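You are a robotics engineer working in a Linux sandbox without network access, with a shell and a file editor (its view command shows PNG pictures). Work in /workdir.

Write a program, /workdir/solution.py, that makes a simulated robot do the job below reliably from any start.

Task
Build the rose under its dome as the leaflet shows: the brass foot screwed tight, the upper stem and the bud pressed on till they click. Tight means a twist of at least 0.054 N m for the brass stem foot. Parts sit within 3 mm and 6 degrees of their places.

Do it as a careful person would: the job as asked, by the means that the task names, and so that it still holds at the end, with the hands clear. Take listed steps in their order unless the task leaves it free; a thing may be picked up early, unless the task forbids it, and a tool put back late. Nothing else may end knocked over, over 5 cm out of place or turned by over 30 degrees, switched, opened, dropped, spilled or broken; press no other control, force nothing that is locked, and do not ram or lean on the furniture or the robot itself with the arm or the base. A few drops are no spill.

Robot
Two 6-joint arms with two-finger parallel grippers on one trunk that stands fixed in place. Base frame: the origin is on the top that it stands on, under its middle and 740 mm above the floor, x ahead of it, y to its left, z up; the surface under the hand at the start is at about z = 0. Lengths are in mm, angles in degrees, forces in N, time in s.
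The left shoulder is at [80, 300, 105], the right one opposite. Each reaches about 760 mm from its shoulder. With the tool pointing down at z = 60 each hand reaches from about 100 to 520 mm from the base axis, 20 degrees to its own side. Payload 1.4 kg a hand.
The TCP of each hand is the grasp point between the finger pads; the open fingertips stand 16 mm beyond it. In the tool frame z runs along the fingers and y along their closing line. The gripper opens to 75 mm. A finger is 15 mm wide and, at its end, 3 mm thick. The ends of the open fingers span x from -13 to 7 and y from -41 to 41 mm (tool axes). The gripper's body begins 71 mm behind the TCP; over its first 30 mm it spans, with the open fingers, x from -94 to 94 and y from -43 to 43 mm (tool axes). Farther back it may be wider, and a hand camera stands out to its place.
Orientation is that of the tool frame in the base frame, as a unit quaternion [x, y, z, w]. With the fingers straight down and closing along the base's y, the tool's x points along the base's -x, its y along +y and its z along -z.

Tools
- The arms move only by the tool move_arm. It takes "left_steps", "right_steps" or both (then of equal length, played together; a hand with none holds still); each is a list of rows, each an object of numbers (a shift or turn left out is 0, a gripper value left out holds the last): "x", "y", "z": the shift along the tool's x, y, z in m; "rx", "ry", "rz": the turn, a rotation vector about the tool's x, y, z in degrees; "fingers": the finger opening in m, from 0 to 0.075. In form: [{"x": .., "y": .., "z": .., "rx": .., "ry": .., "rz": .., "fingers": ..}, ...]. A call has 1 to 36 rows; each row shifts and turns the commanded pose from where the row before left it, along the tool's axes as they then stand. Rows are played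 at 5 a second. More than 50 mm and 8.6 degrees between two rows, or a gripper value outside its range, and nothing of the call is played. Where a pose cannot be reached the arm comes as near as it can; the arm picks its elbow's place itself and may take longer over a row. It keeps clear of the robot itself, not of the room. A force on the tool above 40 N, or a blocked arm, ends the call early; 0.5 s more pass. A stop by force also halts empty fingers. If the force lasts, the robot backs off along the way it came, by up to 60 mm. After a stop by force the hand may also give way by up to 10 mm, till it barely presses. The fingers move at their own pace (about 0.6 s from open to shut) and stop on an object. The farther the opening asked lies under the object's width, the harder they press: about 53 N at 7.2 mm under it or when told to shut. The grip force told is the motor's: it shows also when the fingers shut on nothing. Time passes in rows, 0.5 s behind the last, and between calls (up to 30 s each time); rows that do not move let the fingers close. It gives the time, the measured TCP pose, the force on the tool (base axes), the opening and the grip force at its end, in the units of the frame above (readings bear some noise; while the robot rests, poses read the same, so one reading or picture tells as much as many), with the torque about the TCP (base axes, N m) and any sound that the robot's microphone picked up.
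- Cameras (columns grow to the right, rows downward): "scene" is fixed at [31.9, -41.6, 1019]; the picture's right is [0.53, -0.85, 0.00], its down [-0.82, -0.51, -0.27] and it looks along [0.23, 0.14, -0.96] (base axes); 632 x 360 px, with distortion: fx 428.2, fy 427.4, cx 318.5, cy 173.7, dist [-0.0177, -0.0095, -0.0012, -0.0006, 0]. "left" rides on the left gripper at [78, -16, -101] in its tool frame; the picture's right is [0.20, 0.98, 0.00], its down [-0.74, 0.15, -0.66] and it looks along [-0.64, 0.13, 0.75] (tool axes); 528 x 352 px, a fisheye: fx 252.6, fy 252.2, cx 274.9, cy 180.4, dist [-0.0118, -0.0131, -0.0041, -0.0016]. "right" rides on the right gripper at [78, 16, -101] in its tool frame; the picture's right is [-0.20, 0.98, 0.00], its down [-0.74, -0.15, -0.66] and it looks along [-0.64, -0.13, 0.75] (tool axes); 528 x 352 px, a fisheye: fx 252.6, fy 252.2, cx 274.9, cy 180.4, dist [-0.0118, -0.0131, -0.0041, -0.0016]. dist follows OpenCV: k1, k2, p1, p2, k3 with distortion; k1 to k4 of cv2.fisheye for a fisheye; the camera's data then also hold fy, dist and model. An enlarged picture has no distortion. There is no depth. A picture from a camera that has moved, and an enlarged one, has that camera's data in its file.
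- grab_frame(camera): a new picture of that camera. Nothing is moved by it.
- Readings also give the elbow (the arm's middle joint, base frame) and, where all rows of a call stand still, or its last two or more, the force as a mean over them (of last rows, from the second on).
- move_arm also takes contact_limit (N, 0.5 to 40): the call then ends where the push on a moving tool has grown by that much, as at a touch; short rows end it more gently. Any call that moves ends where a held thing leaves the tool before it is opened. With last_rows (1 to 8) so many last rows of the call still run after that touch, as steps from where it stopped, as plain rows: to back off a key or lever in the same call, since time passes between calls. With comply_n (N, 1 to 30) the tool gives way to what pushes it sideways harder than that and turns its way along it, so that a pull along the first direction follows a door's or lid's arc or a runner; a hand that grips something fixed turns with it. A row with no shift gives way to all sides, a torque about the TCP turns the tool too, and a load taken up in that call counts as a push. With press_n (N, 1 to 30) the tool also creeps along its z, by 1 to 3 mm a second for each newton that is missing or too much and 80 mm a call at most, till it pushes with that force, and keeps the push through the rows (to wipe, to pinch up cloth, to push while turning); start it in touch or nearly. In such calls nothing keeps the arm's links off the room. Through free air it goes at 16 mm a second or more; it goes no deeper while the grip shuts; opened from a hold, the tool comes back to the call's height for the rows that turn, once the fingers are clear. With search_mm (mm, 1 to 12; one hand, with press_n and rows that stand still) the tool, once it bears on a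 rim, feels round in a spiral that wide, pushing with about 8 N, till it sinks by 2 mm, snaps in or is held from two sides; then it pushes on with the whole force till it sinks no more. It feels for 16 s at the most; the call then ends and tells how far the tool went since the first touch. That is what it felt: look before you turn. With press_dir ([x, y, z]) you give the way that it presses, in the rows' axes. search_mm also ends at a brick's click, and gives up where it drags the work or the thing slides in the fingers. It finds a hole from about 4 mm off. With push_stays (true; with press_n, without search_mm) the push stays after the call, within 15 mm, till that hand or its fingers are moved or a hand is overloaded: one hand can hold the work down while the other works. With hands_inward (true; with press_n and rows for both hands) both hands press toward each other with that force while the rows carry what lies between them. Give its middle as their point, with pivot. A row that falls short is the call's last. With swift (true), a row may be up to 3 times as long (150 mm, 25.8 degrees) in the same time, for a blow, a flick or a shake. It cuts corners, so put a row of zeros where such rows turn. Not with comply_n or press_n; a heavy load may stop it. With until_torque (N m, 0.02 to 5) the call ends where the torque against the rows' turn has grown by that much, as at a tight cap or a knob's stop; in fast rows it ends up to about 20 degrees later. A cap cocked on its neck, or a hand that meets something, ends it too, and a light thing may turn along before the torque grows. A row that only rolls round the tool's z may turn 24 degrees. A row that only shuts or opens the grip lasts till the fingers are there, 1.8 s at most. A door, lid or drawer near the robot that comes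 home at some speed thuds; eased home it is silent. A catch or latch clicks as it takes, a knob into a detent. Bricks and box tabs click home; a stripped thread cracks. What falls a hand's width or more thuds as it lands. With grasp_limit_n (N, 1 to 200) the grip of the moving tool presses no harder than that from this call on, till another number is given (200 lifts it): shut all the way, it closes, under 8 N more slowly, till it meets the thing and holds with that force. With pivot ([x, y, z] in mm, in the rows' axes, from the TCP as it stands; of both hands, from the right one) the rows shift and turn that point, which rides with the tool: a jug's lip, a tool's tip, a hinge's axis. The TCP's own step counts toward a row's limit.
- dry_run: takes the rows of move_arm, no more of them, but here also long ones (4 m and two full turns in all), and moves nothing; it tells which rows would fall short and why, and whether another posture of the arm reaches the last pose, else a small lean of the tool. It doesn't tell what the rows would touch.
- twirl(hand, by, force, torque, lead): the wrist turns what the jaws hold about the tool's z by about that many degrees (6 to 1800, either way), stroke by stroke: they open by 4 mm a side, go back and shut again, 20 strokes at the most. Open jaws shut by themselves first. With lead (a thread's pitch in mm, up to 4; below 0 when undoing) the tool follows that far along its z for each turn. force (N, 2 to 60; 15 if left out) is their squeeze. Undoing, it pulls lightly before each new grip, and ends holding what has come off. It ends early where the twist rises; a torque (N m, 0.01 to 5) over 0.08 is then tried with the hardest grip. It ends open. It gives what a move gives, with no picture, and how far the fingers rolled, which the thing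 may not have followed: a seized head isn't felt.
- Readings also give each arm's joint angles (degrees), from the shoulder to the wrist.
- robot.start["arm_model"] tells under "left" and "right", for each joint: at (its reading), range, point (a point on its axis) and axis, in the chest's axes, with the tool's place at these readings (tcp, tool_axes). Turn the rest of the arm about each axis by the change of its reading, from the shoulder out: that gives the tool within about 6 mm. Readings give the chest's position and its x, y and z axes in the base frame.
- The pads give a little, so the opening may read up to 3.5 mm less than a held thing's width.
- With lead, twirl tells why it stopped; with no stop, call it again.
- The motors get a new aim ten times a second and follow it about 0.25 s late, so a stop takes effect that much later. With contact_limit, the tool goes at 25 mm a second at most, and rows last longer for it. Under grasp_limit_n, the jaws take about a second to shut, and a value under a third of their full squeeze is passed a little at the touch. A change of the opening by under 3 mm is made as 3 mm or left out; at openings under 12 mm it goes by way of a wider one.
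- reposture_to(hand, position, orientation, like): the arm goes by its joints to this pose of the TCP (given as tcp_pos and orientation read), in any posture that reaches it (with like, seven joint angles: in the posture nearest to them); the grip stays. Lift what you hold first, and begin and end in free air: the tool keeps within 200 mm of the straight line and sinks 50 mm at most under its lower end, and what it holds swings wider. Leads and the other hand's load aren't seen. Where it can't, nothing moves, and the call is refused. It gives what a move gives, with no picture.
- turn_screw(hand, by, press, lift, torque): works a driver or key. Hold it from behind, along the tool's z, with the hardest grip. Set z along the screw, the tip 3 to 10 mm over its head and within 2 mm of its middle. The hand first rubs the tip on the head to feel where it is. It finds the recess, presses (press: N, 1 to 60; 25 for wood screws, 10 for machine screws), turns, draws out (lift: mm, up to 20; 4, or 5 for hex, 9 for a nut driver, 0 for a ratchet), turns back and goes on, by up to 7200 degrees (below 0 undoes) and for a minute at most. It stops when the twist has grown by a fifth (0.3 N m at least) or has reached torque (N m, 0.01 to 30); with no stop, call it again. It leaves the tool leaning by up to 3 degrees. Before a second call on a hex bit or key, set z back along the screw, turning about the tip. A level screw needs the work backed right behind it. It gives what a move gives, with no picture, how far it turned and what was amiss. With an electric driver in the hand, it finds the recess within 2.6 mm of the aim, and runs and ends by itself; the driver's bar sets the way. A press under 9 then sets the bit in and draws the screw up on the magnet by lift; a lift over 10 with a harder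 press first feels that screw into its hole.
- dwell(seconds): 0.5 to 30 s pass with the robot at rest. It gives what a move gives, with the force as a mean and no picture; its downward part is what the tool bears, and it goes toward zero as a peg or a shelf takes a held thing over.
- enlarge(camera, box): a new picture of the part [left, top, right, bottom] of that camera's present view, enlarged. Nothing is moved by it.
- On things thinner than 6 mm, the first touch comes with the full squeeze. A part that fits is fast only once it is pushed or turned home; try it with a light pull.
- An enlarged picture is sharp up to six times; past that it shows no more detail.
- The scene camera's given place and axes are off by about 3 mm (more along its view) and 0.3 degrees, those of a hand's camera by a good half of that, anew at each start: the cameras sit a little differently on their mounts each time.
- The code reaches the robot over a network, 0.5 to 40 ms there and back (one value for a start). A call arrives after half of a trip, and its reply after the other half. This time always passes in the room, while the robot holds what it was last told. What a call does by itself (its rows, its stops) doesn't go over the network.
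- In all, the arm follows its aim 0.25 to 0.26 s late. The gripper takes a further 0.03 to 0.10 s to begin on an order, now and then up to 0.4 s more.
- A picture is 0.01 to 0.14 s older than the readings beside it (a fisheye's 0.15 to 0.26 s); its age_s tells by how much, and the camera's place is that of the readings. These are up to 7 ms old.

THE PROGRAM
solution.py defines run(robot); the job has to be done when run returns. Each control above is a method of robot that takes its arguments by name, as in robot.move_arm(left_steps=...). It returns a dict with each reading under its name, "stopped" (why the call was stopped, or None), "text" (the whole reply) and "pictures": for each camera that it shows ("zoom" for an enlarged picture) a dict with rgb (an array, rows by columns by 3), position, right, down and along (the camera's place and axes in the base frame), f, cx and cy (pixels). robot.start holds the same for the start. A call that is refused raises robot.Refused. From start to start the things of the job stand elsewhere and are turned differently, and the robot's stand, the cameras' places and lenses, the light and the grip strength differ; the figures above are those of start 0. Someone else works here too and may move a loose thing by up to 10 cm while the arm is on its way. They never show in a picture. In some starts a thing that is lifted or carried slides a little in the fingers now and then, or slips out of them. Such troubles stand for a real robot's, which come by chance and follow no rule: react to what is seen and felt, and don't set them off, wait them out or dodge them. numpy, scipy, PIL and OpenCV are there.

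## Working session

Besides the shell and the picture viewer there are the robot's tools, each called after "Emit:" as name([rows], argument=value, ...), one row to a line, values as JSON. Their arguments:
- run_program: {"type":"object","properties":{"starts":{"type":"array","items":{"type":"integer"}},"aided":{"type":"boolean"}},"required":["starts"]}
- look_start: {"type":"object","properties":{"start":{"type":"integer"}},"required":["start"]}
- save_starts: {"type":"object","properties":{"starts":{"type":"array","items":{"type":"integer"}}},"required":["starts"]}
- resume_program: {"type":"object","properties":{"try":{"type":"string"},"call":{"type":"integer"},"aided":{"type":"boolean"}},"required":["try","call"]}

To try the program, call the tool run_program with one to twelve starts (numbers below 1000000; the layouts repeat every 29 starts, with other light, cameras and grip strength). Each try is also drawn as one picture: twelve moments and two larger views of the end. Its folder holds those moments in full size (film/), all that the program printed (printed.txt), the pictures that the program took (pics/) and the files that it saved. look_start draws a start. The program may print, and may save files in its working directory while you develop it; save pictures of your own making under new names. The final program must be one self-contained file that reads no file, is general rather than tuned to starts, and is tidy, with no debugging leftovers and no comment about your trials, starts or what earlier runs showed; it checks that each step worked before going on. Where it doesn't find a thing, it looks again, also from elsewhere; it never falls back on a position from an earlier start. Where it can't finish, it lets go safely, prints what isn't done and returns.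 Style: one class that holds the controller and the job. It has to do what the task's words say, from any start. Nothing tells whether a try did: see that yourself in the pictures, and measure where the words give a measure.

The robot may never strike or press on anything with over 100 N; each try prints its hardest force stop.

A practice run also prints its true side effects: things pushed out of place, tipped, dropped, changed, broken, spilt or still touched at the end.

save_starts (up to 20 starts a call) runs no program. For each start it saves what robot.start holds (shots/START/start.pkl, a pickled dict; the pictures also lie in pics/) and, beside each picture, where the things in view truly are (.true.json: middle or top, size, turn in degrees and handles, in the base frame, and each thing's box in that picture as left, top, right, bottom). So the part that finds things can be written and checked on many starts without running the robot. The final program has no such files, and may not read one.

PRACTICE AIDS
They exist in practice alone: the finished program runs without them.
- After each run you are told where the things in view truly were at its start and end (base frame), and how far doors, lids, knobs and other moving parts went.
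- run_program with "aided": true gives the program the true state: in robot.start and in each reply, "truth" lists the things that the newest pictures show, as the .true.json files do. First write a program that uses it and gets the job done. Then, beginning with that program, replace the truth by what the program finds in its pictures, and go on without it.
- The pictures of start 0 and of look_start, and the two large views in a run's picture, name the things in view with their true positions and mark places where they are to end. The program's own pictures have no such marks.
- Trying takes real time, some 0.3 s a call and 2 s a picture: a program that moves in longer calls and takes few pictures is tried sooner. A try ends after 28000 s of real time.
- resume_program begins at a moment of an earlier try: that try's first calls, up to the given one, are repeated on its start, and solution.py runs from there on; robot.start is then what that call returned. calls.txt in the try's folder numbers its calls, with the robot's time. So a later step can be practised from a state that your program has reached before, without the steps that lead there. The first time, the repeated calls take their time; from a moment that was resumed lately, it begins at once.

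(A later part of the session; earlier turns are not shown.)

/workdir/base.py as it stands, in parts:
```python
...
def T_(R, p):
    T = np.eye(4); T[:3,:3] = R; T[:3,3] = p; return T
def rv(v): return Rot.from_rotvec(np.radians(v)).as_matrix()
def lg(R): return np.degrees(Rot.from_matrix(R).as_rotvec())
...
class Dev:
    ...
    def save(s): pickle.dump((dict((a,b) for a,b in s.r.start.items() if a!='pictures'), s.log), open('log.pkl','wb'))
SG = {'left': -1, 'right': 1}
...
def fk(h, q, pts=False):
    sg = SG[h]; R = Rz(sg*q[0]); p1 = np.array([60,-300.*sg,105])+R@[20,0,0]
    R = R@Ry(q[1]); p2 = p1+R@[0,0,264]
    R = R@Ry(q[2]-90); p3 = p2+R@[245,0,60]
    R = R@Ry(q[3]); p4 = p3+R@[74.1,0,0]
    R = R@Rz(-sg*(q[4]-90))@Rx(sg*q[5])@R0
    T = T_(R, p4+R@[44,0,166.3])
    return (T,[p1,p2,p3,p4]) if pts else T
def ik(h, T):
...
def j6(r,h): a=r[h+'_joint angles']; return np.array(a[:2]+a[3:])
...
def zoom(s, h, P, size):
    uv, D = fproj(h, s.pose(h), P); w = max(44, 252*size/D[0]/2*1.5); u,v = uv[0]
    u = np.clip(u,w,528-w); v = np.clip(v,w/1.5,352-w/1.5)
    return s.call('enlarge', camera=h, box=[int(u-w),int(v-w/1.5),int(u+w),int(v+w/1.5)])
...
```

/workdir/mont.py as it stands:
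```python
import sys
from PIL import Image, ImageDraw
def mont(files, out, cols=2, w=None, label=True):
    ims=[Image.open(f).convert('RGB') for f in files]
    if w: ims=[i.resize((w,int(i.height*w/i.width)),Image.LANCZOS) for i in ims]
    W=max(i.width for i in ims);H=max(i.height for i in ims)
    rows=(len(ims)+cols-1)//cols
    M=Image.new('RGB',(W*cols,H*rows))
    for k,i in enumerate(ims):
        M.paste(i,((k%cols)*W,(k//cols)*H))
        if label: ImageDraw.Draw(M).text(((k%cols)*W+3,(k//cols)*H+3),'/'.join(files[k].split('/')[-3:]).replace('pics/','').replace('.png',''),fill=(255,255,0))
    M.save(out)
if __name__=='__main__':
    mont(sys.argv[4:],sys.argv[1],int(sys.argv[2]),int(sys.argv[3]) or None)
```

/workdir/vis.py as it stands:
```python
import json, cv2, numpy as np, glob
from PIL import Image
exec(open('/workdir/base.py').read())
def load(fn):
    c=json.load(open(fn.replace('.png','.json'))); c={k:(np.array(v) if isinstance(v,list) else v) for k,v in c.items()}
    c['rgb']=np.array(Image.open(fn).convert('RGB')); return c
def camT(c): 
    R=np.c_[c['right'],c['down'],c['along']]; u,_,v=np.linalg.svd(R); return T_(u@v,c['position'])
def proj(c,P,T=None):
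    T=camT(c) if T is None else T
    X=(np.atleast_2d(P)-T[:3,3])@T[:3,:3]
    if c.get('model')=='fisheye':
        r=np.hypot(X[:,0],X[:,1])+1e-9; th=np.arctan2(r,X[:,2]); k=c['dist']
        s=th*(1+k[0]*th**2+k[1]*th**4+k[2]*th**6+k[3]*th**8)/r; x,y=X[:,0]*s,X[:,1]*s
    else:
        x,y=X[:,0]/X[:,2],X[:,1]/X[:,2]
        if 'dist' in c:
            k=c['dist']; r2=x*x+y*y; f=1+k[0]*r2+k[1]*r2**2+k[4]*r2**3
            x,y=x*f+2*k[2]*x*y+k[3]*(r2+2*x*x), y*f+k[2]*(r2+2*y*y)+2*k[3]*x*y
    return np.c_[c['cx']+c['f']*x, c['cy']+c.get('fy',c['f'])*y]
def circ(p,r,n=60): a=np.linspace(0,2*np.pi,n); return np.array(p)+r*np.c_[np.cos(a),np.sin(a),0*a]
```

Emit:
run_program(starts=[0])

```text
start 0: the program ran to its end; ended at 191 s after 111 calls; force stops 0; side effects: none; picture: runs/005_start0/film.png
truly, at the start (base frame, mm): round plinth middle [214.0, 5.0, 32.0], turned -9.0 degrees; moss ring middle [219.0, 240.0, 15.0], turned -91.0 degrees; leaf trio middle [254.0, 365.0, 16.0], turned 70.0 degrees; petal cup middle [332.0, 130.0, 23.0], turned -9.0 degrees; clear dome middle [360.0, -33.0, 100.0], turned -91.0 degrees; brass stem foot middle [359.0, 42.0, 16.0], turned -19.0 degrees; upper stem middle [305.0, -162.0, 18.0], turned 19.0 degrees; inner bud middle [426.0, 236.0, 29.0], turned 8.0 degrees; rose dome leaflet middle [571.0, 118.0, 133.0], turned -90.0 degrees; rose dome board middle [291.0, 103.0, 9.0], turned -91.0 degrees; kraft stock box middle [638.0, 454.0, 23.0], turned -88.0 degrees; kraft stock box middle [638.0, 546.0, 23.0], turned -94.0 degrees; kraft stock box middle [638.0, 638.0, 23.0], turned -87.0 degrees
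truly, at the end (base frame, mm): round plinth middle [214.0, 5.0, 32.0], turned -9.0 degrees; moss ring middle [219.0, 240.0, 15.0], turned -91.0 degrees; leaf trio middle [254.0, 365.0, 16.0], turned 70.0 degrees; petal cup middle [332.0, 130.0, 23.0], turned -9.0 degrees; clear dome middle [373.0, -22.0, 100.0], turned -89.0 degrees; brass stem foot middle [360.0, 45.0, 16.0], turned 50.0 degrees; upper stem middle [305.0, -164.0, 17.0], turned -55.0 degrees; inner bud middle [426.0, 236.0, 29.0], turned 8.0 degrees; rose dome board middle [291.0, 103.0, 9.0], turned -91.0 degrees; rose dome leaflet middle [571.0, 118.0, 133.0], turned -90.0 degrees
```

```bash
cd /workdir && cat runs/005_start0/printed.txt; ls runs/005_start0/pics/*zoom.png | wc -l; python3 mont.py tmp/a.png 3 0 $(ls runs/005_start0/pics/*zoom.png | head -12);  python3 mont.py tmp/b.png 3 0 $(ls runs/005_start0/pics/*zoom.png | tail -n +13); cat $(ls runs/005_start0/pics/*zoom.json | head -2)
```

```text
19
{"position": [188.5, 193.7, 79.6], "right": [0.964, 0.1917, -0.184], "down": [0.1619, 0.1256, 0.9788], "along": [0.2108, -0.9733, 0.0901], "f": 306.2, "cx": 272.9, "cy": 420.1, "age_s": 0.225}{"position": [200.1, 173.4, 79.7], "right": [0.9733, 0.1378, -0.1833], "down": [0.1628, 0.1481, 0.9755], "along": [0.1616, -0.9794, 0.1217], "f": 1198.1, "cx": 287.6, "cy": 696.1, "age_s": 0.239}
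```

View /workdir/tmp/a.png

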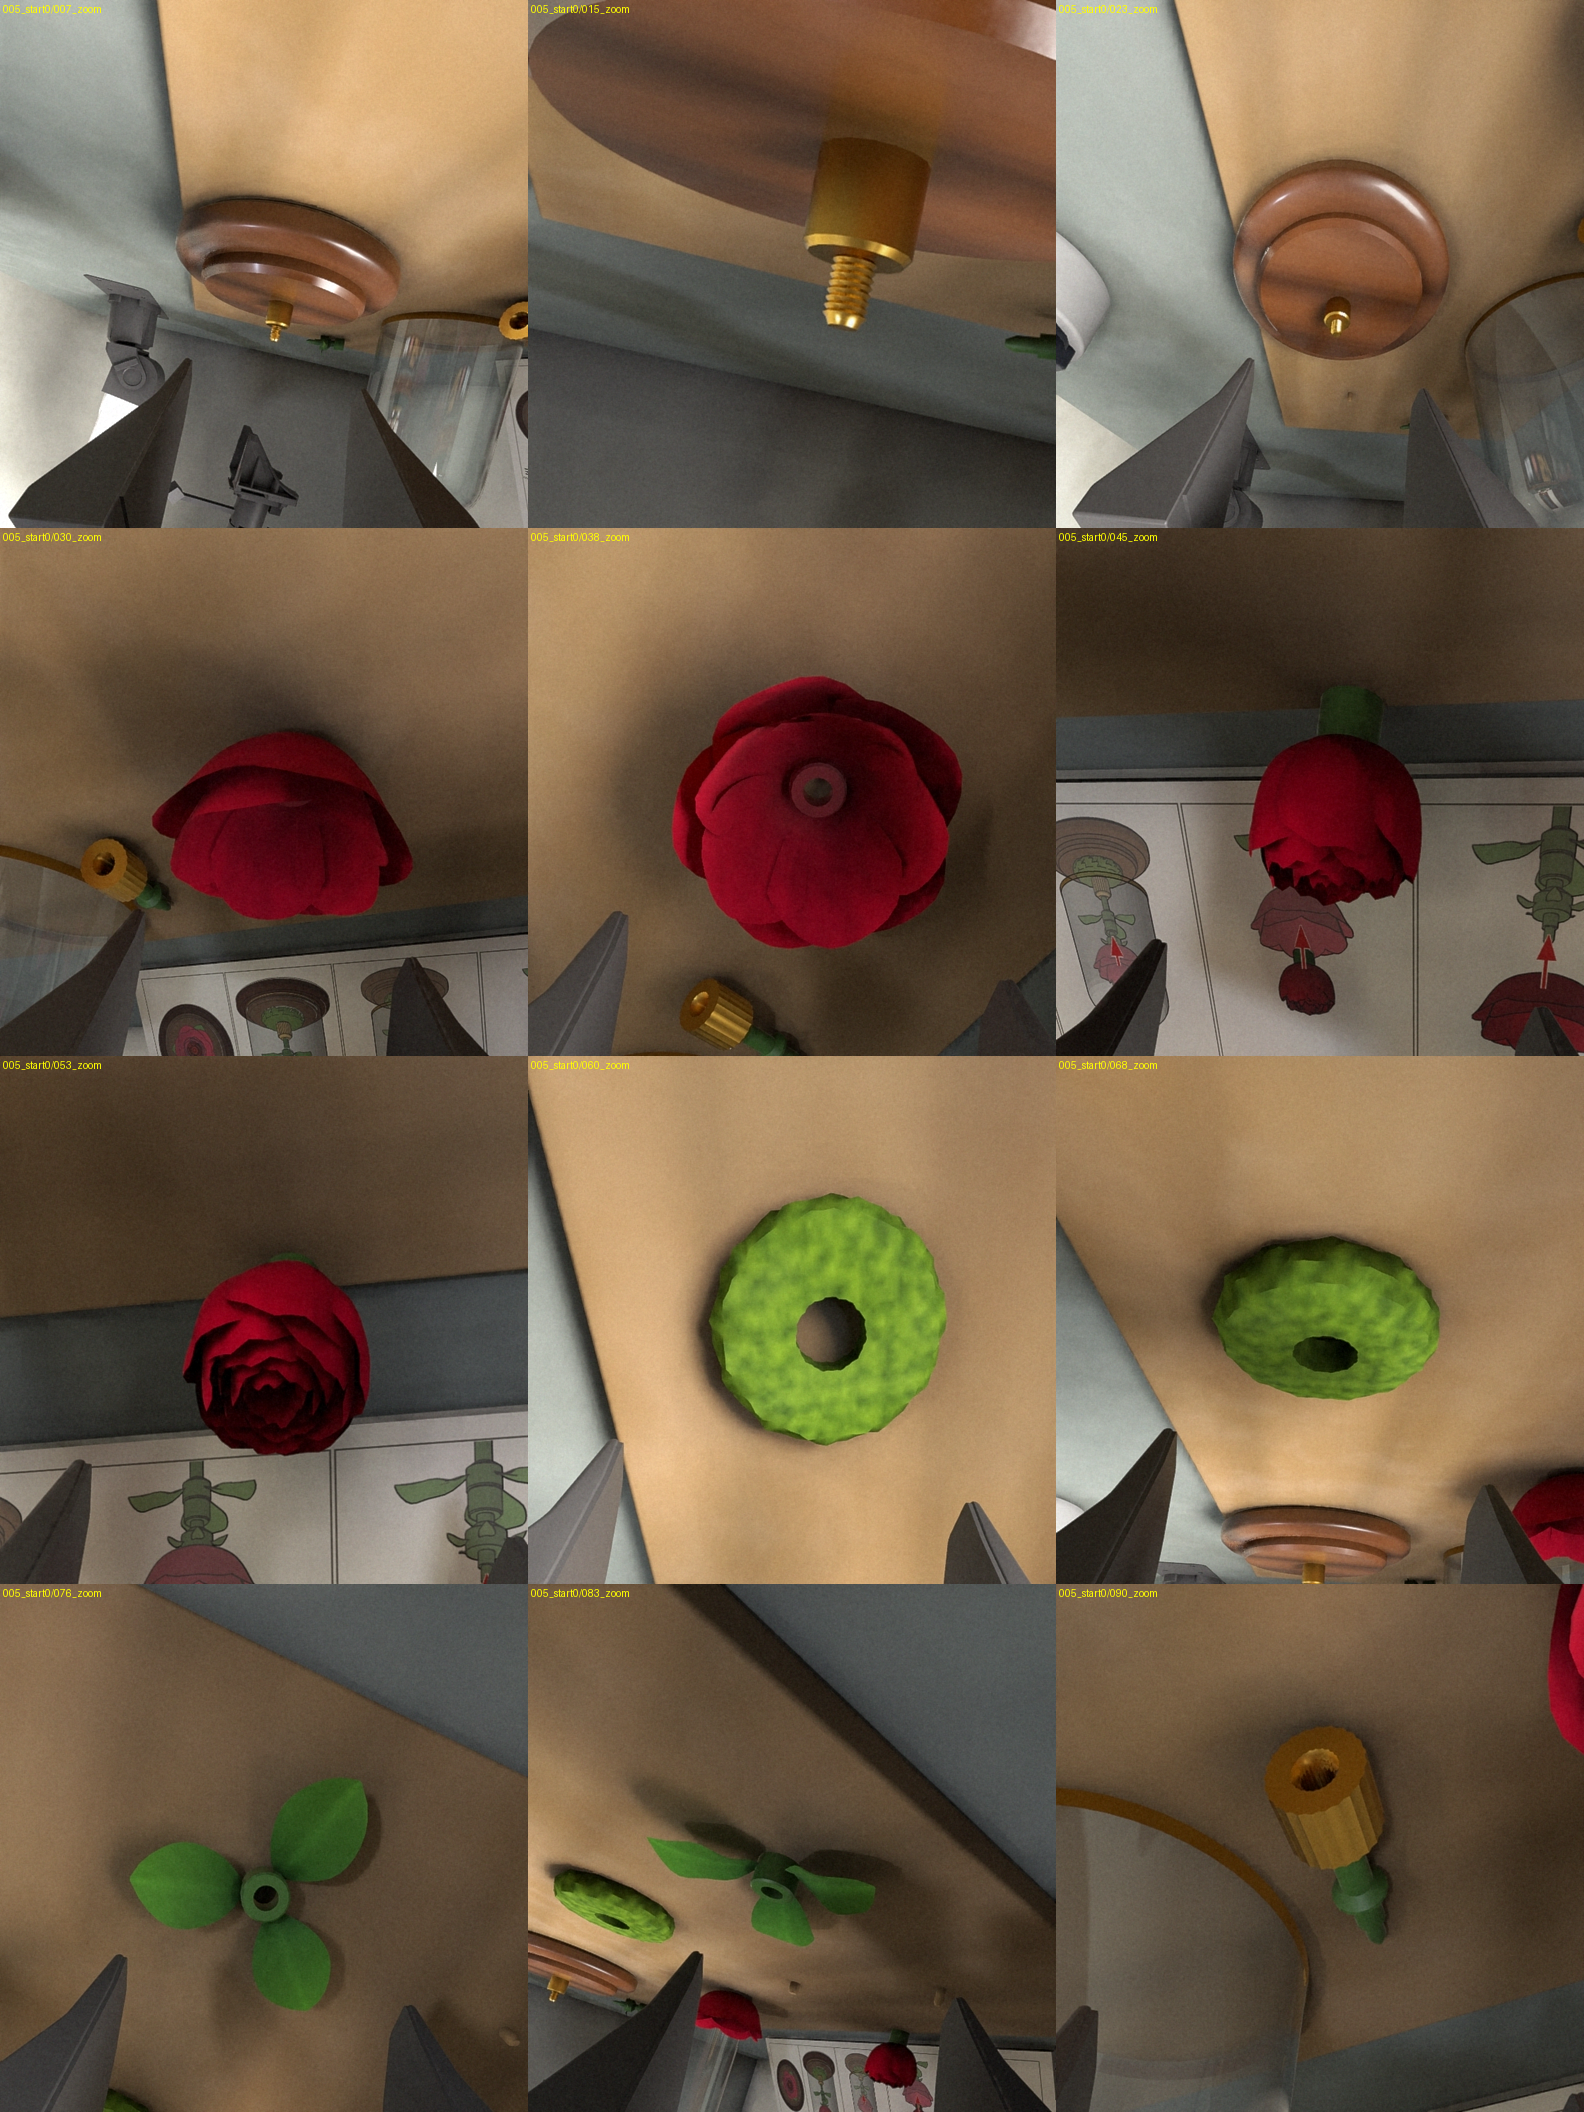

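View /workdir/tmp/b.png

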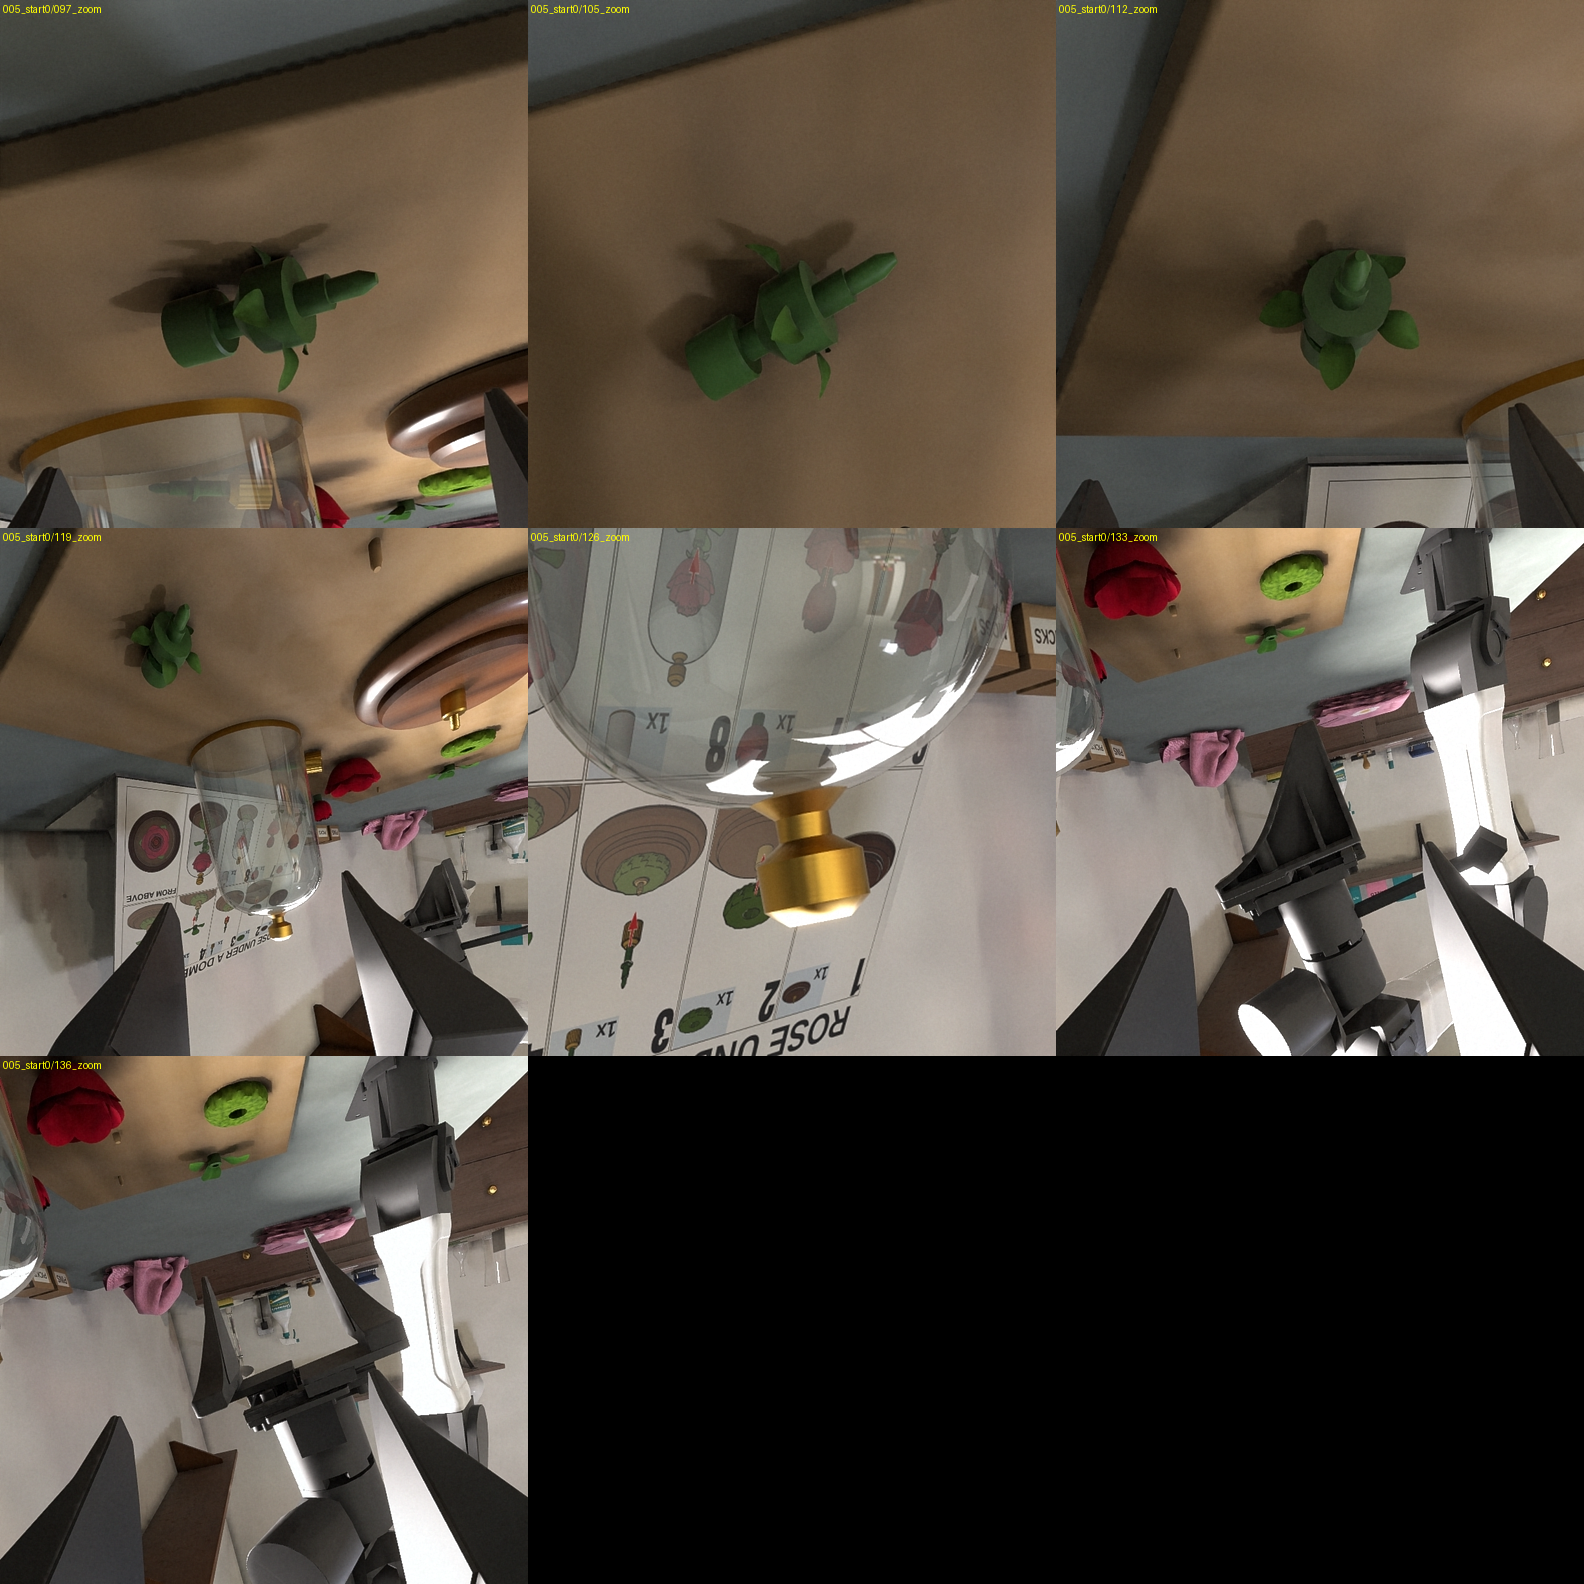

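```bash
cd /workdir
python3 - <<'EOF'
exec(open('base.py').read())
st,log=pickle.load(open('runs/005_start0/log.pkl','rb'))
prev={h:j6(st,h) for h in SG}
for h in SG:
  print(h); n=0
  for name,k,r,p,cmd in log:
    if name=='move_arm' and h+'_steps' in k:
        q=j6(r,h); qc=ik(h,cmd[h]); n+=1
        if n<22: print(np.round(qc).astype(int), np.sign(np.round((qc-prev[h])/2)).astype(int), q-qc, r[h+'_ft_force'])
        prev[h]=qc
EOF
```

```text
left
[  0 -14 106  78  90   0] [ 0 -1  1  0  0  0] [ 0.2   0.53 -0.85 -0.38 -0.7   0.5 ] [3.9, -2.7, 2.7]
[ 40 -29 135  30  52 -31] [ 1 -1  1 -1 -1 -1] [-0.47  0.68 -0.95  1.27  1.    0.98] [3.8, -0.8, 2.9]
[ 40 -27 148  15  52 -31] [ 0  1  1 -1  0  0] [-0.07 -0.91 -0.63  1.84  1.1   0.88] [1.1, 1.4, 2.0]
[ 40 -29 135  30  52 -31] [ 0 -1 -1  1  0  0] [-0.07  0.28  1.15 -1.73  0.9   0.68] [0.9, 0.5, -1.8]
[  0 -14 106  78  90   0] [-1  1 -1  1  1  1] [ 0.7  -0.67  1.25 -1.08 -0.8  -0.5 ] [-4.1, -1.3, -3.7]
[ 41 -25 134  26  51 -30] [ 1 -1  1 -1 -1 -1] [-0.28  0.76 -0.92  1.36  1.31  1.06] [4.8, -1.1, 1.9]
[ 41 -22 146  11  51 -30] [ 0  1  1 -1  0  0] [-0.18 -0.49 -0.9   1.88  0.91  0.46] [-0.5, -0.5, 3.6]
[ 41 -25 134  26  51 -30] [ 0 -1 -1  1  0  0] [-0.28  0.76  1.18 -1.74  0.71  0.26] [-0.3, -0.7, -3.1]
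[  0 -14 106  78  90   0] [-1  1 -1  1  1  1] [ 0.4  -0.57  1.25 -1.28 -0.9  -1.  ] [-3.5, -1.7, -4.1]
[ 58   5  91  70  76 -44] [ 1  1 -1 -1 -1 -1] [-0.46 -0.84  1.13  1.42  0.87  0.78] [-2.9, 4.5, -3.1]
[ 58   4 105  57  76 -44] [ 0  0  1 -1  0  0] [-0.26 -0.43 -1.38  1.82  0.97  0.78] [-0.6, 0.2, 3.5]
[ 58   5  91  70  76 -44] [ 0  0 -1  1  0  0] [-0.46 -0.54  1.13 -1.48  0.87  0.58] [-2.6, 3.0, -3.1]
[  0 -14 106  78  90   0] [-1 -1  1  1  1  1] [ 1.    1.03 -0.95 -1.08 -0.7  -0.4 ] [3.9, -0.5, 3.0]
[ 29  -9 118  38  83 -12] [ 1  1  1 -1 -1 -1] [-0.27 -0.54 -1.38  1.49  0.87  0.9 ] [0.4, 1.6, 3.2]
[ 29  -6 129  23  83 -12] [ 0  1  1 -1  0  0] [ 0.13 -0.48 -0.92  1.56  0.97  0.9 ] [-0.8, 0.5, 2.4]
[ 29  -9 118  38  83 -12] [ 0 -1 -1  1  0  0] [-0.07  1.26  0.82 -1.61  0.87  0.7 ] [0.3, 1.4, -3.3]
[  0 -14 106  78  90   0] [-1 -1 -1  1  1  1] [ 1.    0.93  1.85 -1.58 -0.7  -0.5 ] [-1.1, -0.6, -3.9]
[ 36  18  79  81  87 -39] [ 1  1 -1  1 -1 -1] [-0.38 -0.84  0.92 -0.8   0.7   0.81] [-5.8, 4.9, -3.9]
[ 36  18  93  67  87 -39] [ 0  0  1 -1  0  0] [-0.18 -0.87 -0.84  1.48  0.7   0.61] [0.1, 0.0, 3.3]
[ 36  18  79  81  87 -39] [ 0  0 -1  1  0  0] [-0.28 -0.84  1.22 -1.4   0.7   0.51] [-3.8, 3.8, -3.1]
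[  0 -14 106  78  90   0] [-1 -1  1 -1  1  1] [ 0.7   0.73 -0.65  0.12 -0.7  -0.6 ] [3.7, -1.7, 4.0]
right
[  0 -14 106  78  90   0] [ 0 -1  1 -1  0  0] [ 0.4   0.83 -1.05  1.52 -0.7   0.8 ] [3.1, 1.0, 2.7]
[  5  -3 114  68  42 -86] [ 1  1  1 -1 -1 -1] [-0.47 -0.7  -0.94  1.18  1.24  1.23] [-0.3, -1.1, 2.7]
[  5   0 124  54  42 -86] [ 0  1  1 -1  0  0] [-0.17 -0.75 -0.35  0.94  0.94  1.13] [-0.7, -1.3, 2.1]
[  5  -3 114  68  42 -86] [ 0 -1 -1  1  0  0] [ 0.03  1.1   1.36 -2.92  0.84  1.03] [1.2, -0.4, -2.4]
[  0 -14 106  78  90   0] [-1 -1 -1  1  1  1] [ 0.3   1.03  1.05 -1.48 -0.9  -0.9 ] [0.4, 0.5, -3.8]
[ 37   8  96  74  88 -51] [ 1  1 -1 -1 -1 -1] [-0.36 -1.19  1.56  1.16  0.7   0.85] [-3.2, -3.3, -2.3]
[ 37   9 108  61  88 -51] [ 0  1  1 -1  0  0] [-0.36 -2.5  -2.65 -0.82  0.6   0.65] [-1.6, -1.5, 11.7]
[ 37   8  96  74  88 -51] [ 0 -1 -1  1  0  0] [-0.36 -0.39  0.86 -1.44  0.6   0.45] [-1.6, -1.7, -2.0]
[  0 -14 106  78  90   0] [-1 -1  1  1  1  1] [ 0.3   1.03 -0.85 -1.48 -0.7  -1.  ] [4.6, 0.7, 2.8]
[ 24 -33 137  32  82  -7] [ 1 -1  1 -1 -1 -1] [-0.63  1.57 -1.56  2.09  0.92  0.61] [3.6, 0.0, 3.2]
[ 24 -31 150  17  82  -7] [ 0  1  1 -1  0  0] [-0.33  0.32 -1.16  1.64  1.02  0.71] [-0.3, -1.5, 2.9]
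[ 24 -33 137  32  82  -7] [ 0 -1 -1  1  0  0] [-0.33  1.47  0.74 -2.51  0.92  0.61] [1.0, -0.8, -2.9]
[  0 -14 106  78  90   0] [-1  1 -1  1  1  1] [ 0.4  -0.87  1.25 -1.78 -1.   -0.7 ] [-3.4, 1.4, -3.2]
[  5 -38 126  46  43 -36] [ 1 -1  1 -1 -1 -1] [-0.27  0.49 -0.8   1.37  1.45  1.31] [2.6, -2.6, 3.7]
[  5 -40 141  34  43 -36] [ 0 -1  1 -1  0  0] [-0.07  0.43 -0.74  1.78  1.25  1.11] [2.6, -2.0, 1.4]
[  5 -38 126  46  43 -36] [ 0  1 -1  1  0  0] [-0.37 -0.11  0.4  -1.53  0.85  0.61] [-1.3, 3.0, -2.9]
[  0 -14 106  78  90   0] [-1  1 -1  1  1  1] [ 0.7  -0.87  1.45 -1.78 -0.9  -0.6 ] [-2.8, 1.4, -3.4]
[ 19 -31 112  42  55 -21] [ 1 -1  1 -1 -1 -1] [-0.45  0.73 -0.92  1.79  1.39  0.85] [2.5, -0.7, 4.7]
[ 19 -35 128  30  55 -21] [ 0 -1  1 -1  0  0] [-0.25  0.63 -0.75  2.02  1.09  0.55] [2.6, 0.7, 2.1]
[ 19 -31 112  42  55 -21] [ 0  1 -1  1  0  0] [-0.35 -0.37  0.88 -2.11  0.99  0.55] [-1.8, -1.0, -3.4]
[  0 -14 106  78  90   0] [-1  1 -1  1  1  1] [ 0.2  -0.67  1.15 -1.48 -0.8  -1.1 ] [-3.4, 0.5, -4.4]
```

```bash
cd /workdir
cat > fit.py <<'EOF'
exec(open('/workdir/vis.py').read())
from scipy.optimize import least_squares
def frame_z(z):
    z=np.array(z,float)/np.linalg.norm(z); x=np.cross([0,1.,0] if abs(z[1])<0.9 else [1.,0,0],z); x/=np.linalg.norm(x); return np.c_[x,np.cross(z,x),z]
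def contour(prof, eye, step=1.0, crease=25):
    """edge points of a solid of revolution seen from eye (object frame). returns P, tangent, outward normal, is_silhouette, index(float along profile)"""
    prof=np.asarray(prof,float); d=np.diff(prof,axis=0); L=np.hypot(*d.T); N=np.c_[d[:,1],-d[:,0]]/L[:,None]
    rho=np.hypot(eye[0],eye[1])+1e-9; a0=np.arctan2(eye[1],eye[0]); out=[]
    for i in range(len(d)):
        r,h=prof[i]; nr,nz=N[i]
        if abs(nr)>1e-6:
            c=(r-nz*(eye[2]-h)/nr)/rho
            if abs(c)<1:
                n=max(1,int(L[i]/step)); t=(np.arange(n)+.5)/n
                for s in (1,-1):
                    a=np.full(n,a0+s*np.arccos(c))
                    out.append(np.c_[r+t*d[i,0],h+t*d[i,1],a,np.tile([d[i,0]/L[i],d[i,1]/L[i],0,nr,nz,1],(n,1)),i+t])
        if i and r>0:
            n=max(8,int(2*np.pi*r/step)); a=(np.arange(n)+.5)*2*np.pi/n
            f=[N[k,0]*(rho*np.cos(a)-r)+N[k,1]*(eye[2]-h)>0 for k in (i-1,i)]
            convex=d[i-1,0]*d[i,1]-d[i-1,1]*d[i,0]>0
            sil=(f[0]!=f[1])&convex
            keep=sil|(f[0]&f[1]&(N[i-1]@N[i]<np.cos(np.radians(crease))))
            m=N[i-1]+N[i]; m/=np.linalg.norm(m)+1e-9
            out.append(np.c_[np.tile([r,h],(n,1)),a+a0,np.tile([0,0,1,m[0],m[1]],(n,1)),sil,np.full(n,i)][keep])
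    E=np.concatenate(out); c,s=np.cos(E[:,2]),np.sin(E[:,2])
    P=np.c_[E[:,0]*c,E[:,0]*s,E[:,1]]; Tn=np.c_[E[:,3]*c-E[:,5]*s,E[:,3]*s+E[:,5]*c,E[:,4]]; Nn=np.c_[E[:,6]*c,E[:,6]*s,E[:,7]]
    ray=eye-P; ray/=np.linalg.norm(ray,axis=1)[:,None]
    span=max(np.ptp(prof[:,1]),2*prof[:,0].max()); Q=P[:,None]+ray[:,None]*(span*np.linspace(0.08,1,40)**2)[None,:,None]
    qr,qh=np.hypot(Q[...,0],Q[...,1]),Q[...,2]; inside=np.zeros(qr.shape,bool)
    for i in range(len(d)):
        if abs(d[i,1])>1e-9:
            t=(qh-prof[i,1])/d[i,1]; inside^=(t>=0)&(t<1)&(qr<prof[i,0]+t*d[i,0]-0.05*np.sign(d[i,1]))
    v=~inside.any(1)
    return P[v],Tn[v],Nn[v],E[v,8]>0,E[v,9]
def draw(c,prof,T,im=None,sc=1,col=(0,255,255),step=1.0):
    im=cv2.resize(c['rgb'],None,fx=sc,fy=sc,interpolation=cv2.INTER_CUBIC) if im is None else im
    eye=T[:3,:3].T@(c['position']-T[:3,3]); P,_,_,sil,_=contour(prof,eye,step)
    uv=(proj(c,P@T[:3,:3].T+T[:3,3])+.5)*sc-.5
    for (u,v),s in zip(uv,sil):
        if abs(u)<1e4 and abs(v)<1e4: cv2.circle(im,(int(round(u)),int(round(v))),0,col if s else (255,0,255),-1)
    return im
def find_edges(img,uv,n,reach):
    s=np.arange(-reach-1,reach+1.01,.5); t=np.c_[-n[:,1],n[:,0]]; acc=0
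    for o in (-1.5,0,1.5):
        X=(uv+o*t)[:,None]+s[None,:,None]*n[:,None]
        acc=acc+cv2.remap(img,X[...,0].astype(np.float32),X[...,1].astype(np.float32),cv2.INTER_LINEAR,borderMode=cv2.BORDER_REPLICATE).reshape(len(uv),len(s),-1)/3
    g=np.linalg.norm(acc[:,2:]-acc[:,:-2],axis=2); s=s[1:-1]
    w=g*np.exp(-.5*(s/(0.7*reach))**2); w[:,1:-1]*=(g[:,1:-1]>=g[:,2:])&(g[:,1:-1]>=g[:,:-2]); k=w[:,1:-1].argmax(1)+1; i=np.arange(len(k))
    a,b,cc=g[i,k-1],g[i,k],g[i,k+1]
    return s[k]+np.clip(.25*(a-cc)/(a-2*b+cc-1e-9),-.5,.5), b*(w[i,k]>0)
def prep(c): return cv2.GaussianBlur(np.sqrt(c['rgb'].astype(np.float32)),(0,0),0.8)
def measure(c,img,prof,T,reach,step):
    eye=T[:3,:3].T@(c['position']-T[:3,3]); P,Tn,Nn,sil,idx=contour(prof,eye,step)
    W=P@T[:3,:3].T+T[:3,3]; uv=proj(c,W); t=proj(c,W+.1*Tn@T[:3,:3].T)-uv; t/=np.linalg.norm(t,axis=1)[:,None]+1e-12; n=np.c_[t[:,1],-t[:,0]]
    H,Wd=img.shape[:2]; ok=(uv[:,0]>3)&(uv[:,0]<Wd-4)&(uv[:,1]>3)&(uv[:,1]<H-4)
    P,uv,n,idx,sil=P[ok],uv[ok],n[ok],idx[ok],sil[ok]
    off,g=find_edges(img,uv,n,reach)
    return P,uv+off[:,None]*n,n,np.clip(g/0.4,0,1)*np.where(sil,1,.6),idx
def bump(T,x): return T_(T[:3,:3]@rv([x[3],x[4],0]),T[:3,3]+x[:3])
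def joint_fit(cams,Ts,mk,par,free,reaches=(12,8,5,3,2,2),steps=None,keep=None):
    par=dict(par); imgs=[prep(c) for c in cams]
    for reach in reaches:
        prof=np.array(mk(par),float); M=[measure(c,im,prof,T,reach,(steps or [1.]*9)[k]) for k,(c,im,T) in enumerate(zip(cams,imgs,Ts))]
        if keep: M=[tuple(a[keep(m[4])] for a in m) for m in M]
        fr=free if reach<=5 else []
        def res(x):
            p=dict(par); p.update({k:par[k]+x[5*len(cams)+i] for i,k in enumerate(fr)}); pr=np.array(mk(p),float); out=[]
            for k,(c,T,(P,uv,n,w,idx)) in enumerate(zip(cams,Ts,M)):
                a=np.arctan2(P[:,1],P[:,0]); ii=np.arange(len(pr)); r=np.interp(idx,ii,pr[:,0]); h=np.interp(idx,ii,pr[:,1])
                U=bump(T,x[5*k:5*k+5]); Q=np.c_[r*np.cos(a),r*np.sin(a),h]@U[:3,:3].T+U[:3,3]
                out.append(((proj(c,Q)-uv)*n).sum(1)*w); out.append(x[5*k:5*k+5]*0.1)
            return np.concatenate(out+[x[5*len(cams):]*0.5])
        s=least_squares(res,np.zeros(5*len(cams)+len(fr)),loss='cauchy',f_scale=max(.4,reach/6),diff_step=None,x_scale=1.)
        Ts=[bump(T,s.x[5*k:5*k+5]) for k,T in enumerate(Ts)]; par.update({k:par[k]+s.x[5*len(cams)+i] for i,k in enumerate(fr)})
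    print('median',np.median(abs(s.fun)),{k:round(float(v),2) for k,v in par.items()})
    return Ts,par
def ray(c,uv):
    d=camT(c)[:3,:3]@[(uv[0]-c['cx'])/c['f'],(uv[1]-c['cy'])/c['f'],1]; return d/np.linalg.norm(d)
def at_pixel(c,uv,P):
    return c['position']+ray(c,uv)*np.linalg.norm(np.array(P)-c['position'])
def crop(im,c,P,half,sc,out=520):
    u,v=(proj(c,P)[0]*sc).astype(int); h=int(half*sc*c['f']/np.linalg.norm(P-c['position']))
    im=cv2.copyMakeBorder(im,h,h,h,h,cv2.BORDER_CONSTANT); return cv2.resize(im[v:v+2*h,u:u+2*h],(out,out),interpolation=cv2.INTER_AREA)
EOF
python3 - <<'EOF'
exec(open('fit.py').read())
cams=[load(f'runs/005_start0/pics/{n}_zoom.png') for n in ('007','015','023','119')]
def mk(p):
    arc=[(63-p['ra']+p['ra']*np.cos(a),p['h1']-p['rb']+p['rb']*np.sin(a)) for a in np.radians([0,22,45,68,90])]
    return [(0,0),(63-p['c0'],0),(63,p['c0'])]+arc+[(p['r2'],p['h1']),(p['r2'],p['h2']-p['c2']),(p['r2']-p['c2'],p['h2']),(p['r3'],p['h2']),(p['r3'],p['h3']-p['c3']),(p['r3']-p['c3'],p['h3']),(p['r4'],p['h3']),(p['r4'],45-p['c4']),(p['r5'],45),(0,45)]
par=dict(c0=1.5,ra=6,rb=6,h1=14,r2=47.5,h2=22,c2=1,r3=7.3,h3=35,c3=1,r4=3,c4=1.8,r5=1.9)
tips=[(275,339),(843-528,324),(1338-1056,329),(457,727-528)]
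Ts=[T_(np.eye(3),at_pixel(c,t,[214,5,54])-[0,0,45]) for c,t in zip(cams,tips)]
Ts,par=joint_fit(cams,Ts,mk,par,list(par),reaches=(10,8,6,5,4,3,3,2,2),steps=[1.5,.5,1.5,1.5])
for T in Ts: print(T[:3,3],T[:3,2]*57.3)
o=[crop(draw(c,mk(par),T,sc=3,step=s),c,T[:3,3]+[0,0,z],hh,3,700) for c,T,s,z,hh in zip(cams,Ts,(1,.3,1,1),(20,33,20,20),(72,25,72,72))]
Image.fromarray(np.vstack([np.hstack(o[:2]),np.hstack(o[2:])])).save('tmp/a.png')
EOF
```

```text
median 0.1873764291301781 {'c0': 0.58, 'ra': 9.32, 'rb': 5.87, 'h1': 15.11, 'r2': 48.01, 'h2': 22.88, 'c2': 2.9, 'r3': 7.35, 'h3': 35.1, 'c3': 0.01, 'r4': 2.73, 'c4': 1.54, 'r5': 1.35}
[220.68   8.03   4.21] [-0.59 -0.91 57.29]
[221.82  10.53   5.48] [-0.6  -0.59 57.29]
[220.55  11.19  10.38] [-0.35 -1.1  57.29]
[211.72   8.79  16.19] [-1.18 -1.14 57.28]
```

View /workdir/tmp/a.png

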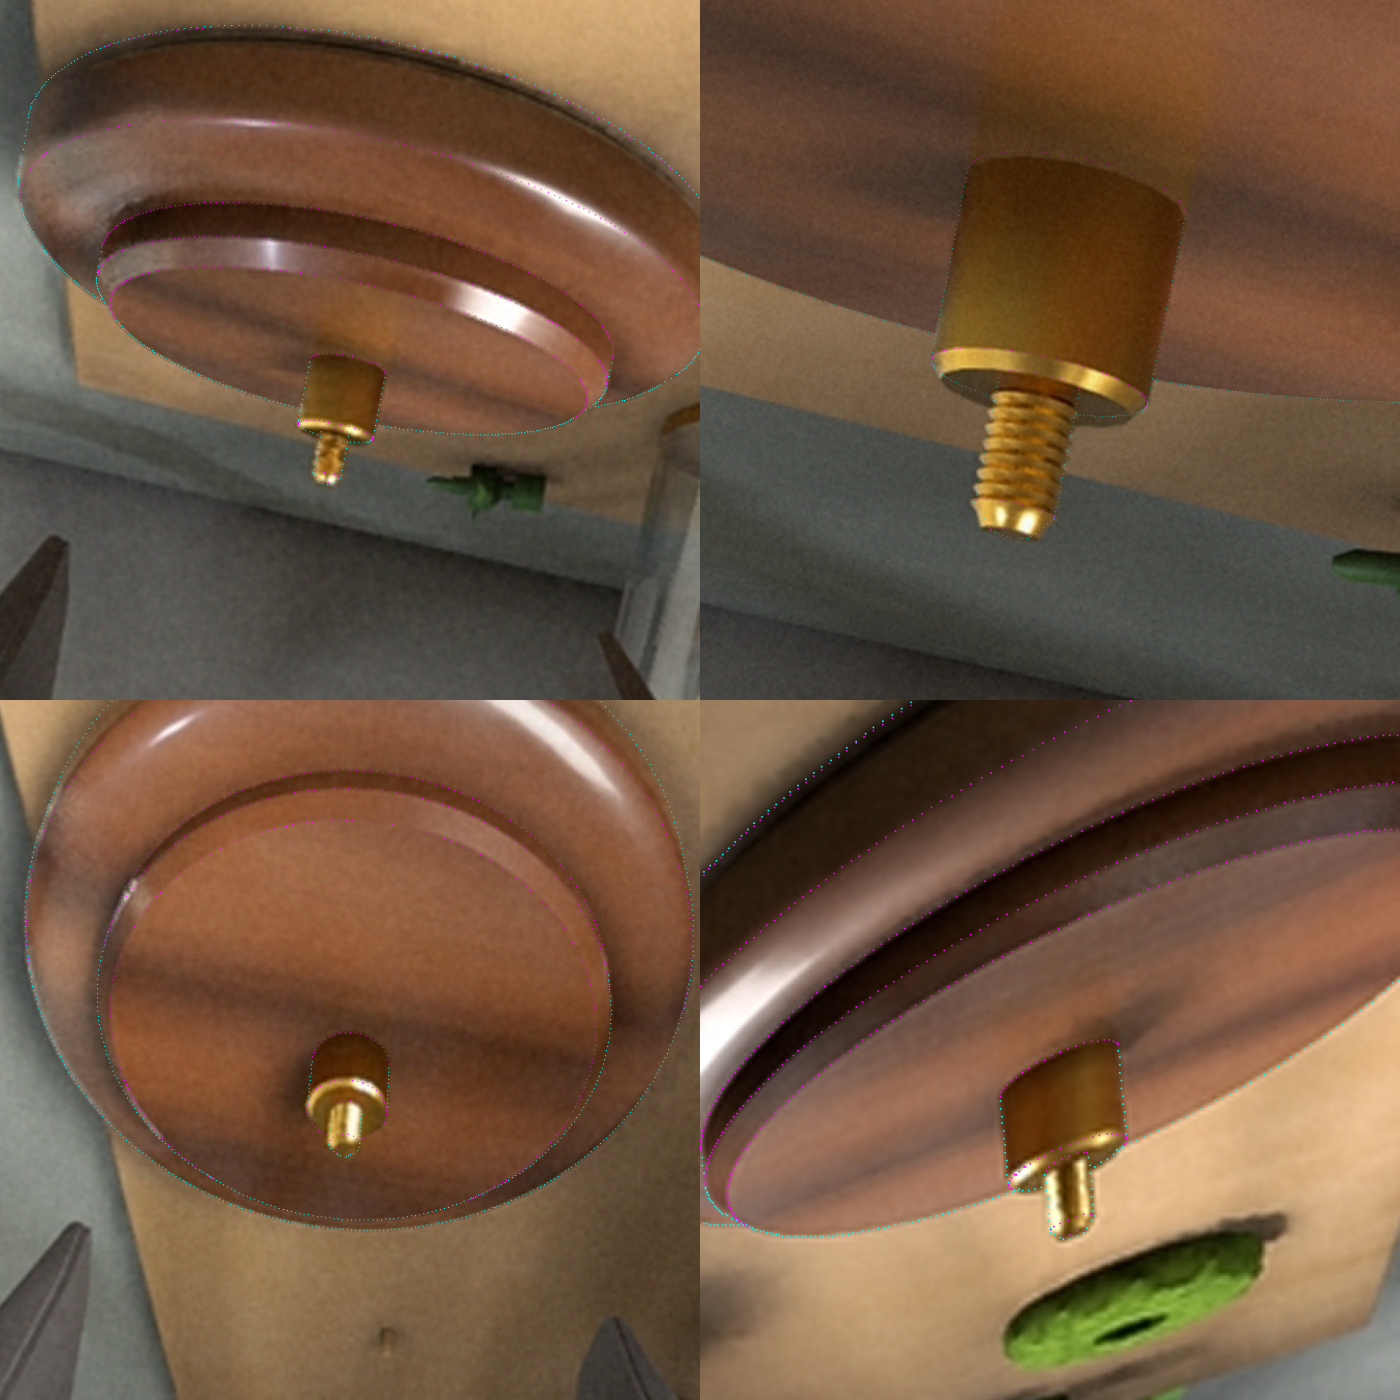

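```bash
cd /workdir && cat >> base.py <<'EOF'
def jac(h,q):
    T=fk(h,q); J=np.zeros((6,6))
    for j in range(6):
        d=np.zeros(6); d[j]=.01; U=fk(h,q+d); J[:3,j]=(U[:3,3]-T[:3,3])/.01; J[3:,j]=lg(U[:3,:3]@T[:3,:3].T)/.01
    return J   # mm/deg, deg/deg
def torques(h,r):
    J=jac(h,j6(r,h)); return J[:3].T@np.array(r[h+'_ft_force'])*57.296/1000+J[3:].T@np.array(r[h+'_moment'])
EOF
python3 - <<'EOF'
exec(open('base.py').read())
for h in SG:
  E=[];Tq=[]
  for run in ('004','005'):
    st,log=pickle.load(open(f'runs/{run}_start0/log.pkl','rb'))
    for name,k,r,p,cmd in log:
      if name=='move_arm' and h+'_steps' in k:
        E.append(j6(r,h)-ik(h,cmd[h]));Tq.append(torques(h,r))
  E=np.array(E);Tq=np.array(Tq)
  for j in range(6):
    a=np.polyfit(E[:,j],Tq[:,j],1); print(h,j,'K Nm/rad',round(a[0]*57.3,1),'off',round(a[1],3),'res',np.std(Tq[:,j]-np.polyval(a,E[:,j])).round(3),'E range',np.percentile(E[:,j],[10,90]))
EOF
```

```text
left 0 K Nm/rad 26.6 off -0.083 res 0.269 E range [-0.47  0.75]
left 1 K Nm/rad -1.7 off 0.067 res 0.605 E range [-0.86  1.05]
left 2 K Nm/rad 60.9 off 0.078 res 0.616 E range [-1.17  1.4 ]
left 3 K Nm/rad -0.9 off 0.125 res 0.806 E range [-1.54  1.56]
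left 4 K Nm/rad 2.9 off -0.012 res 0.238 E range [-0.88  1.14]
left 5 K Nm/rad 2.6 off -0.0 res 0.1 E range [-0.78  1.12]
right 0 K Nm/rad 40.8 off -0.066 res 0.33 E range [-0.47  0.55]
right 1 K Nm/rad 15.3 off -0.152 res 0.867 E range [-0.87  1.17]
right 2 K Nm/rad 67.9 off -0.097 res 0.458 E range [-1.06  1.26]
right 3 K Nm/rad -3.7 off -0.134 res 0.729 E range [-1.82  1.78]
right 4 K Nm/rad 9.0 off -0.066 res 0.19 E range [-0.81  1.26]
right 5 K Nm/rad 1.7 off 0.023 res 0.079 E range [-0.88  1.14]
```

```bash
cd /workdir && python3 - <<'EOF'
exec(open('base.py').read())
for h in SG:
  A=[];F=[];M=[];B=[];A2=[]
  for run in ('004','005'):
    st,log=pickle.load(open(f'runs/{run}_start0/log.pkl','rb'))
    for name,k,r,p,cmd in log:
      if name=='move_arm' and h+'_steps' in k:
        q=j6(r,h);E=np.radians(q-ik(h,cmd[h])); J=jac(h,q); J[:3]*=57.296/1000
        W=np.linalg.inv(J.T)*E; A.append(W[:3]);B.append(W[3:]);F.append(r[h+'_ft_force']);M.append(r[h+'_moment'])
        A2.append(np.linalg.pinv(J[:3].T)*E)
  for nm,X,Y in (('F',A,F),('F3',A2,F),('M',B,M)):
    X=np.concatenate(X);Y=np.concatenate(Y);k=np.linalg.lstsq(X,Y,rcond=None)[0]; print(h,nm,k,np.std(Y),np.std(Y-X@k))
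EOF
```

```text
left F [22.52 32.97 30.41  4.13 -9.63  2.78] 2.701794273787511 0.9973031705936624
left F3 [41.97 17.65 85.83  9.83  2.74 29.49] 2.701794273787511 1.4907866775541097
left M [ 0.57 -0.38 -0.48  3.04  2.69  1.96] 0.0710851220503248 0.03889023811722397
right F [23.55 33.03 31.06  2.52  4.22 -0.78] 2.798755455334644 1.1627049153123261
right F3 [51.34 31.43 98.16  5.73  7.84 18.88] 2.798755455334644 1.4856738672406415
right M [ 4.69  6.67 -8.49  5.5   2.57  2.63] 0.15044563432977673 0.09444385211870748
```

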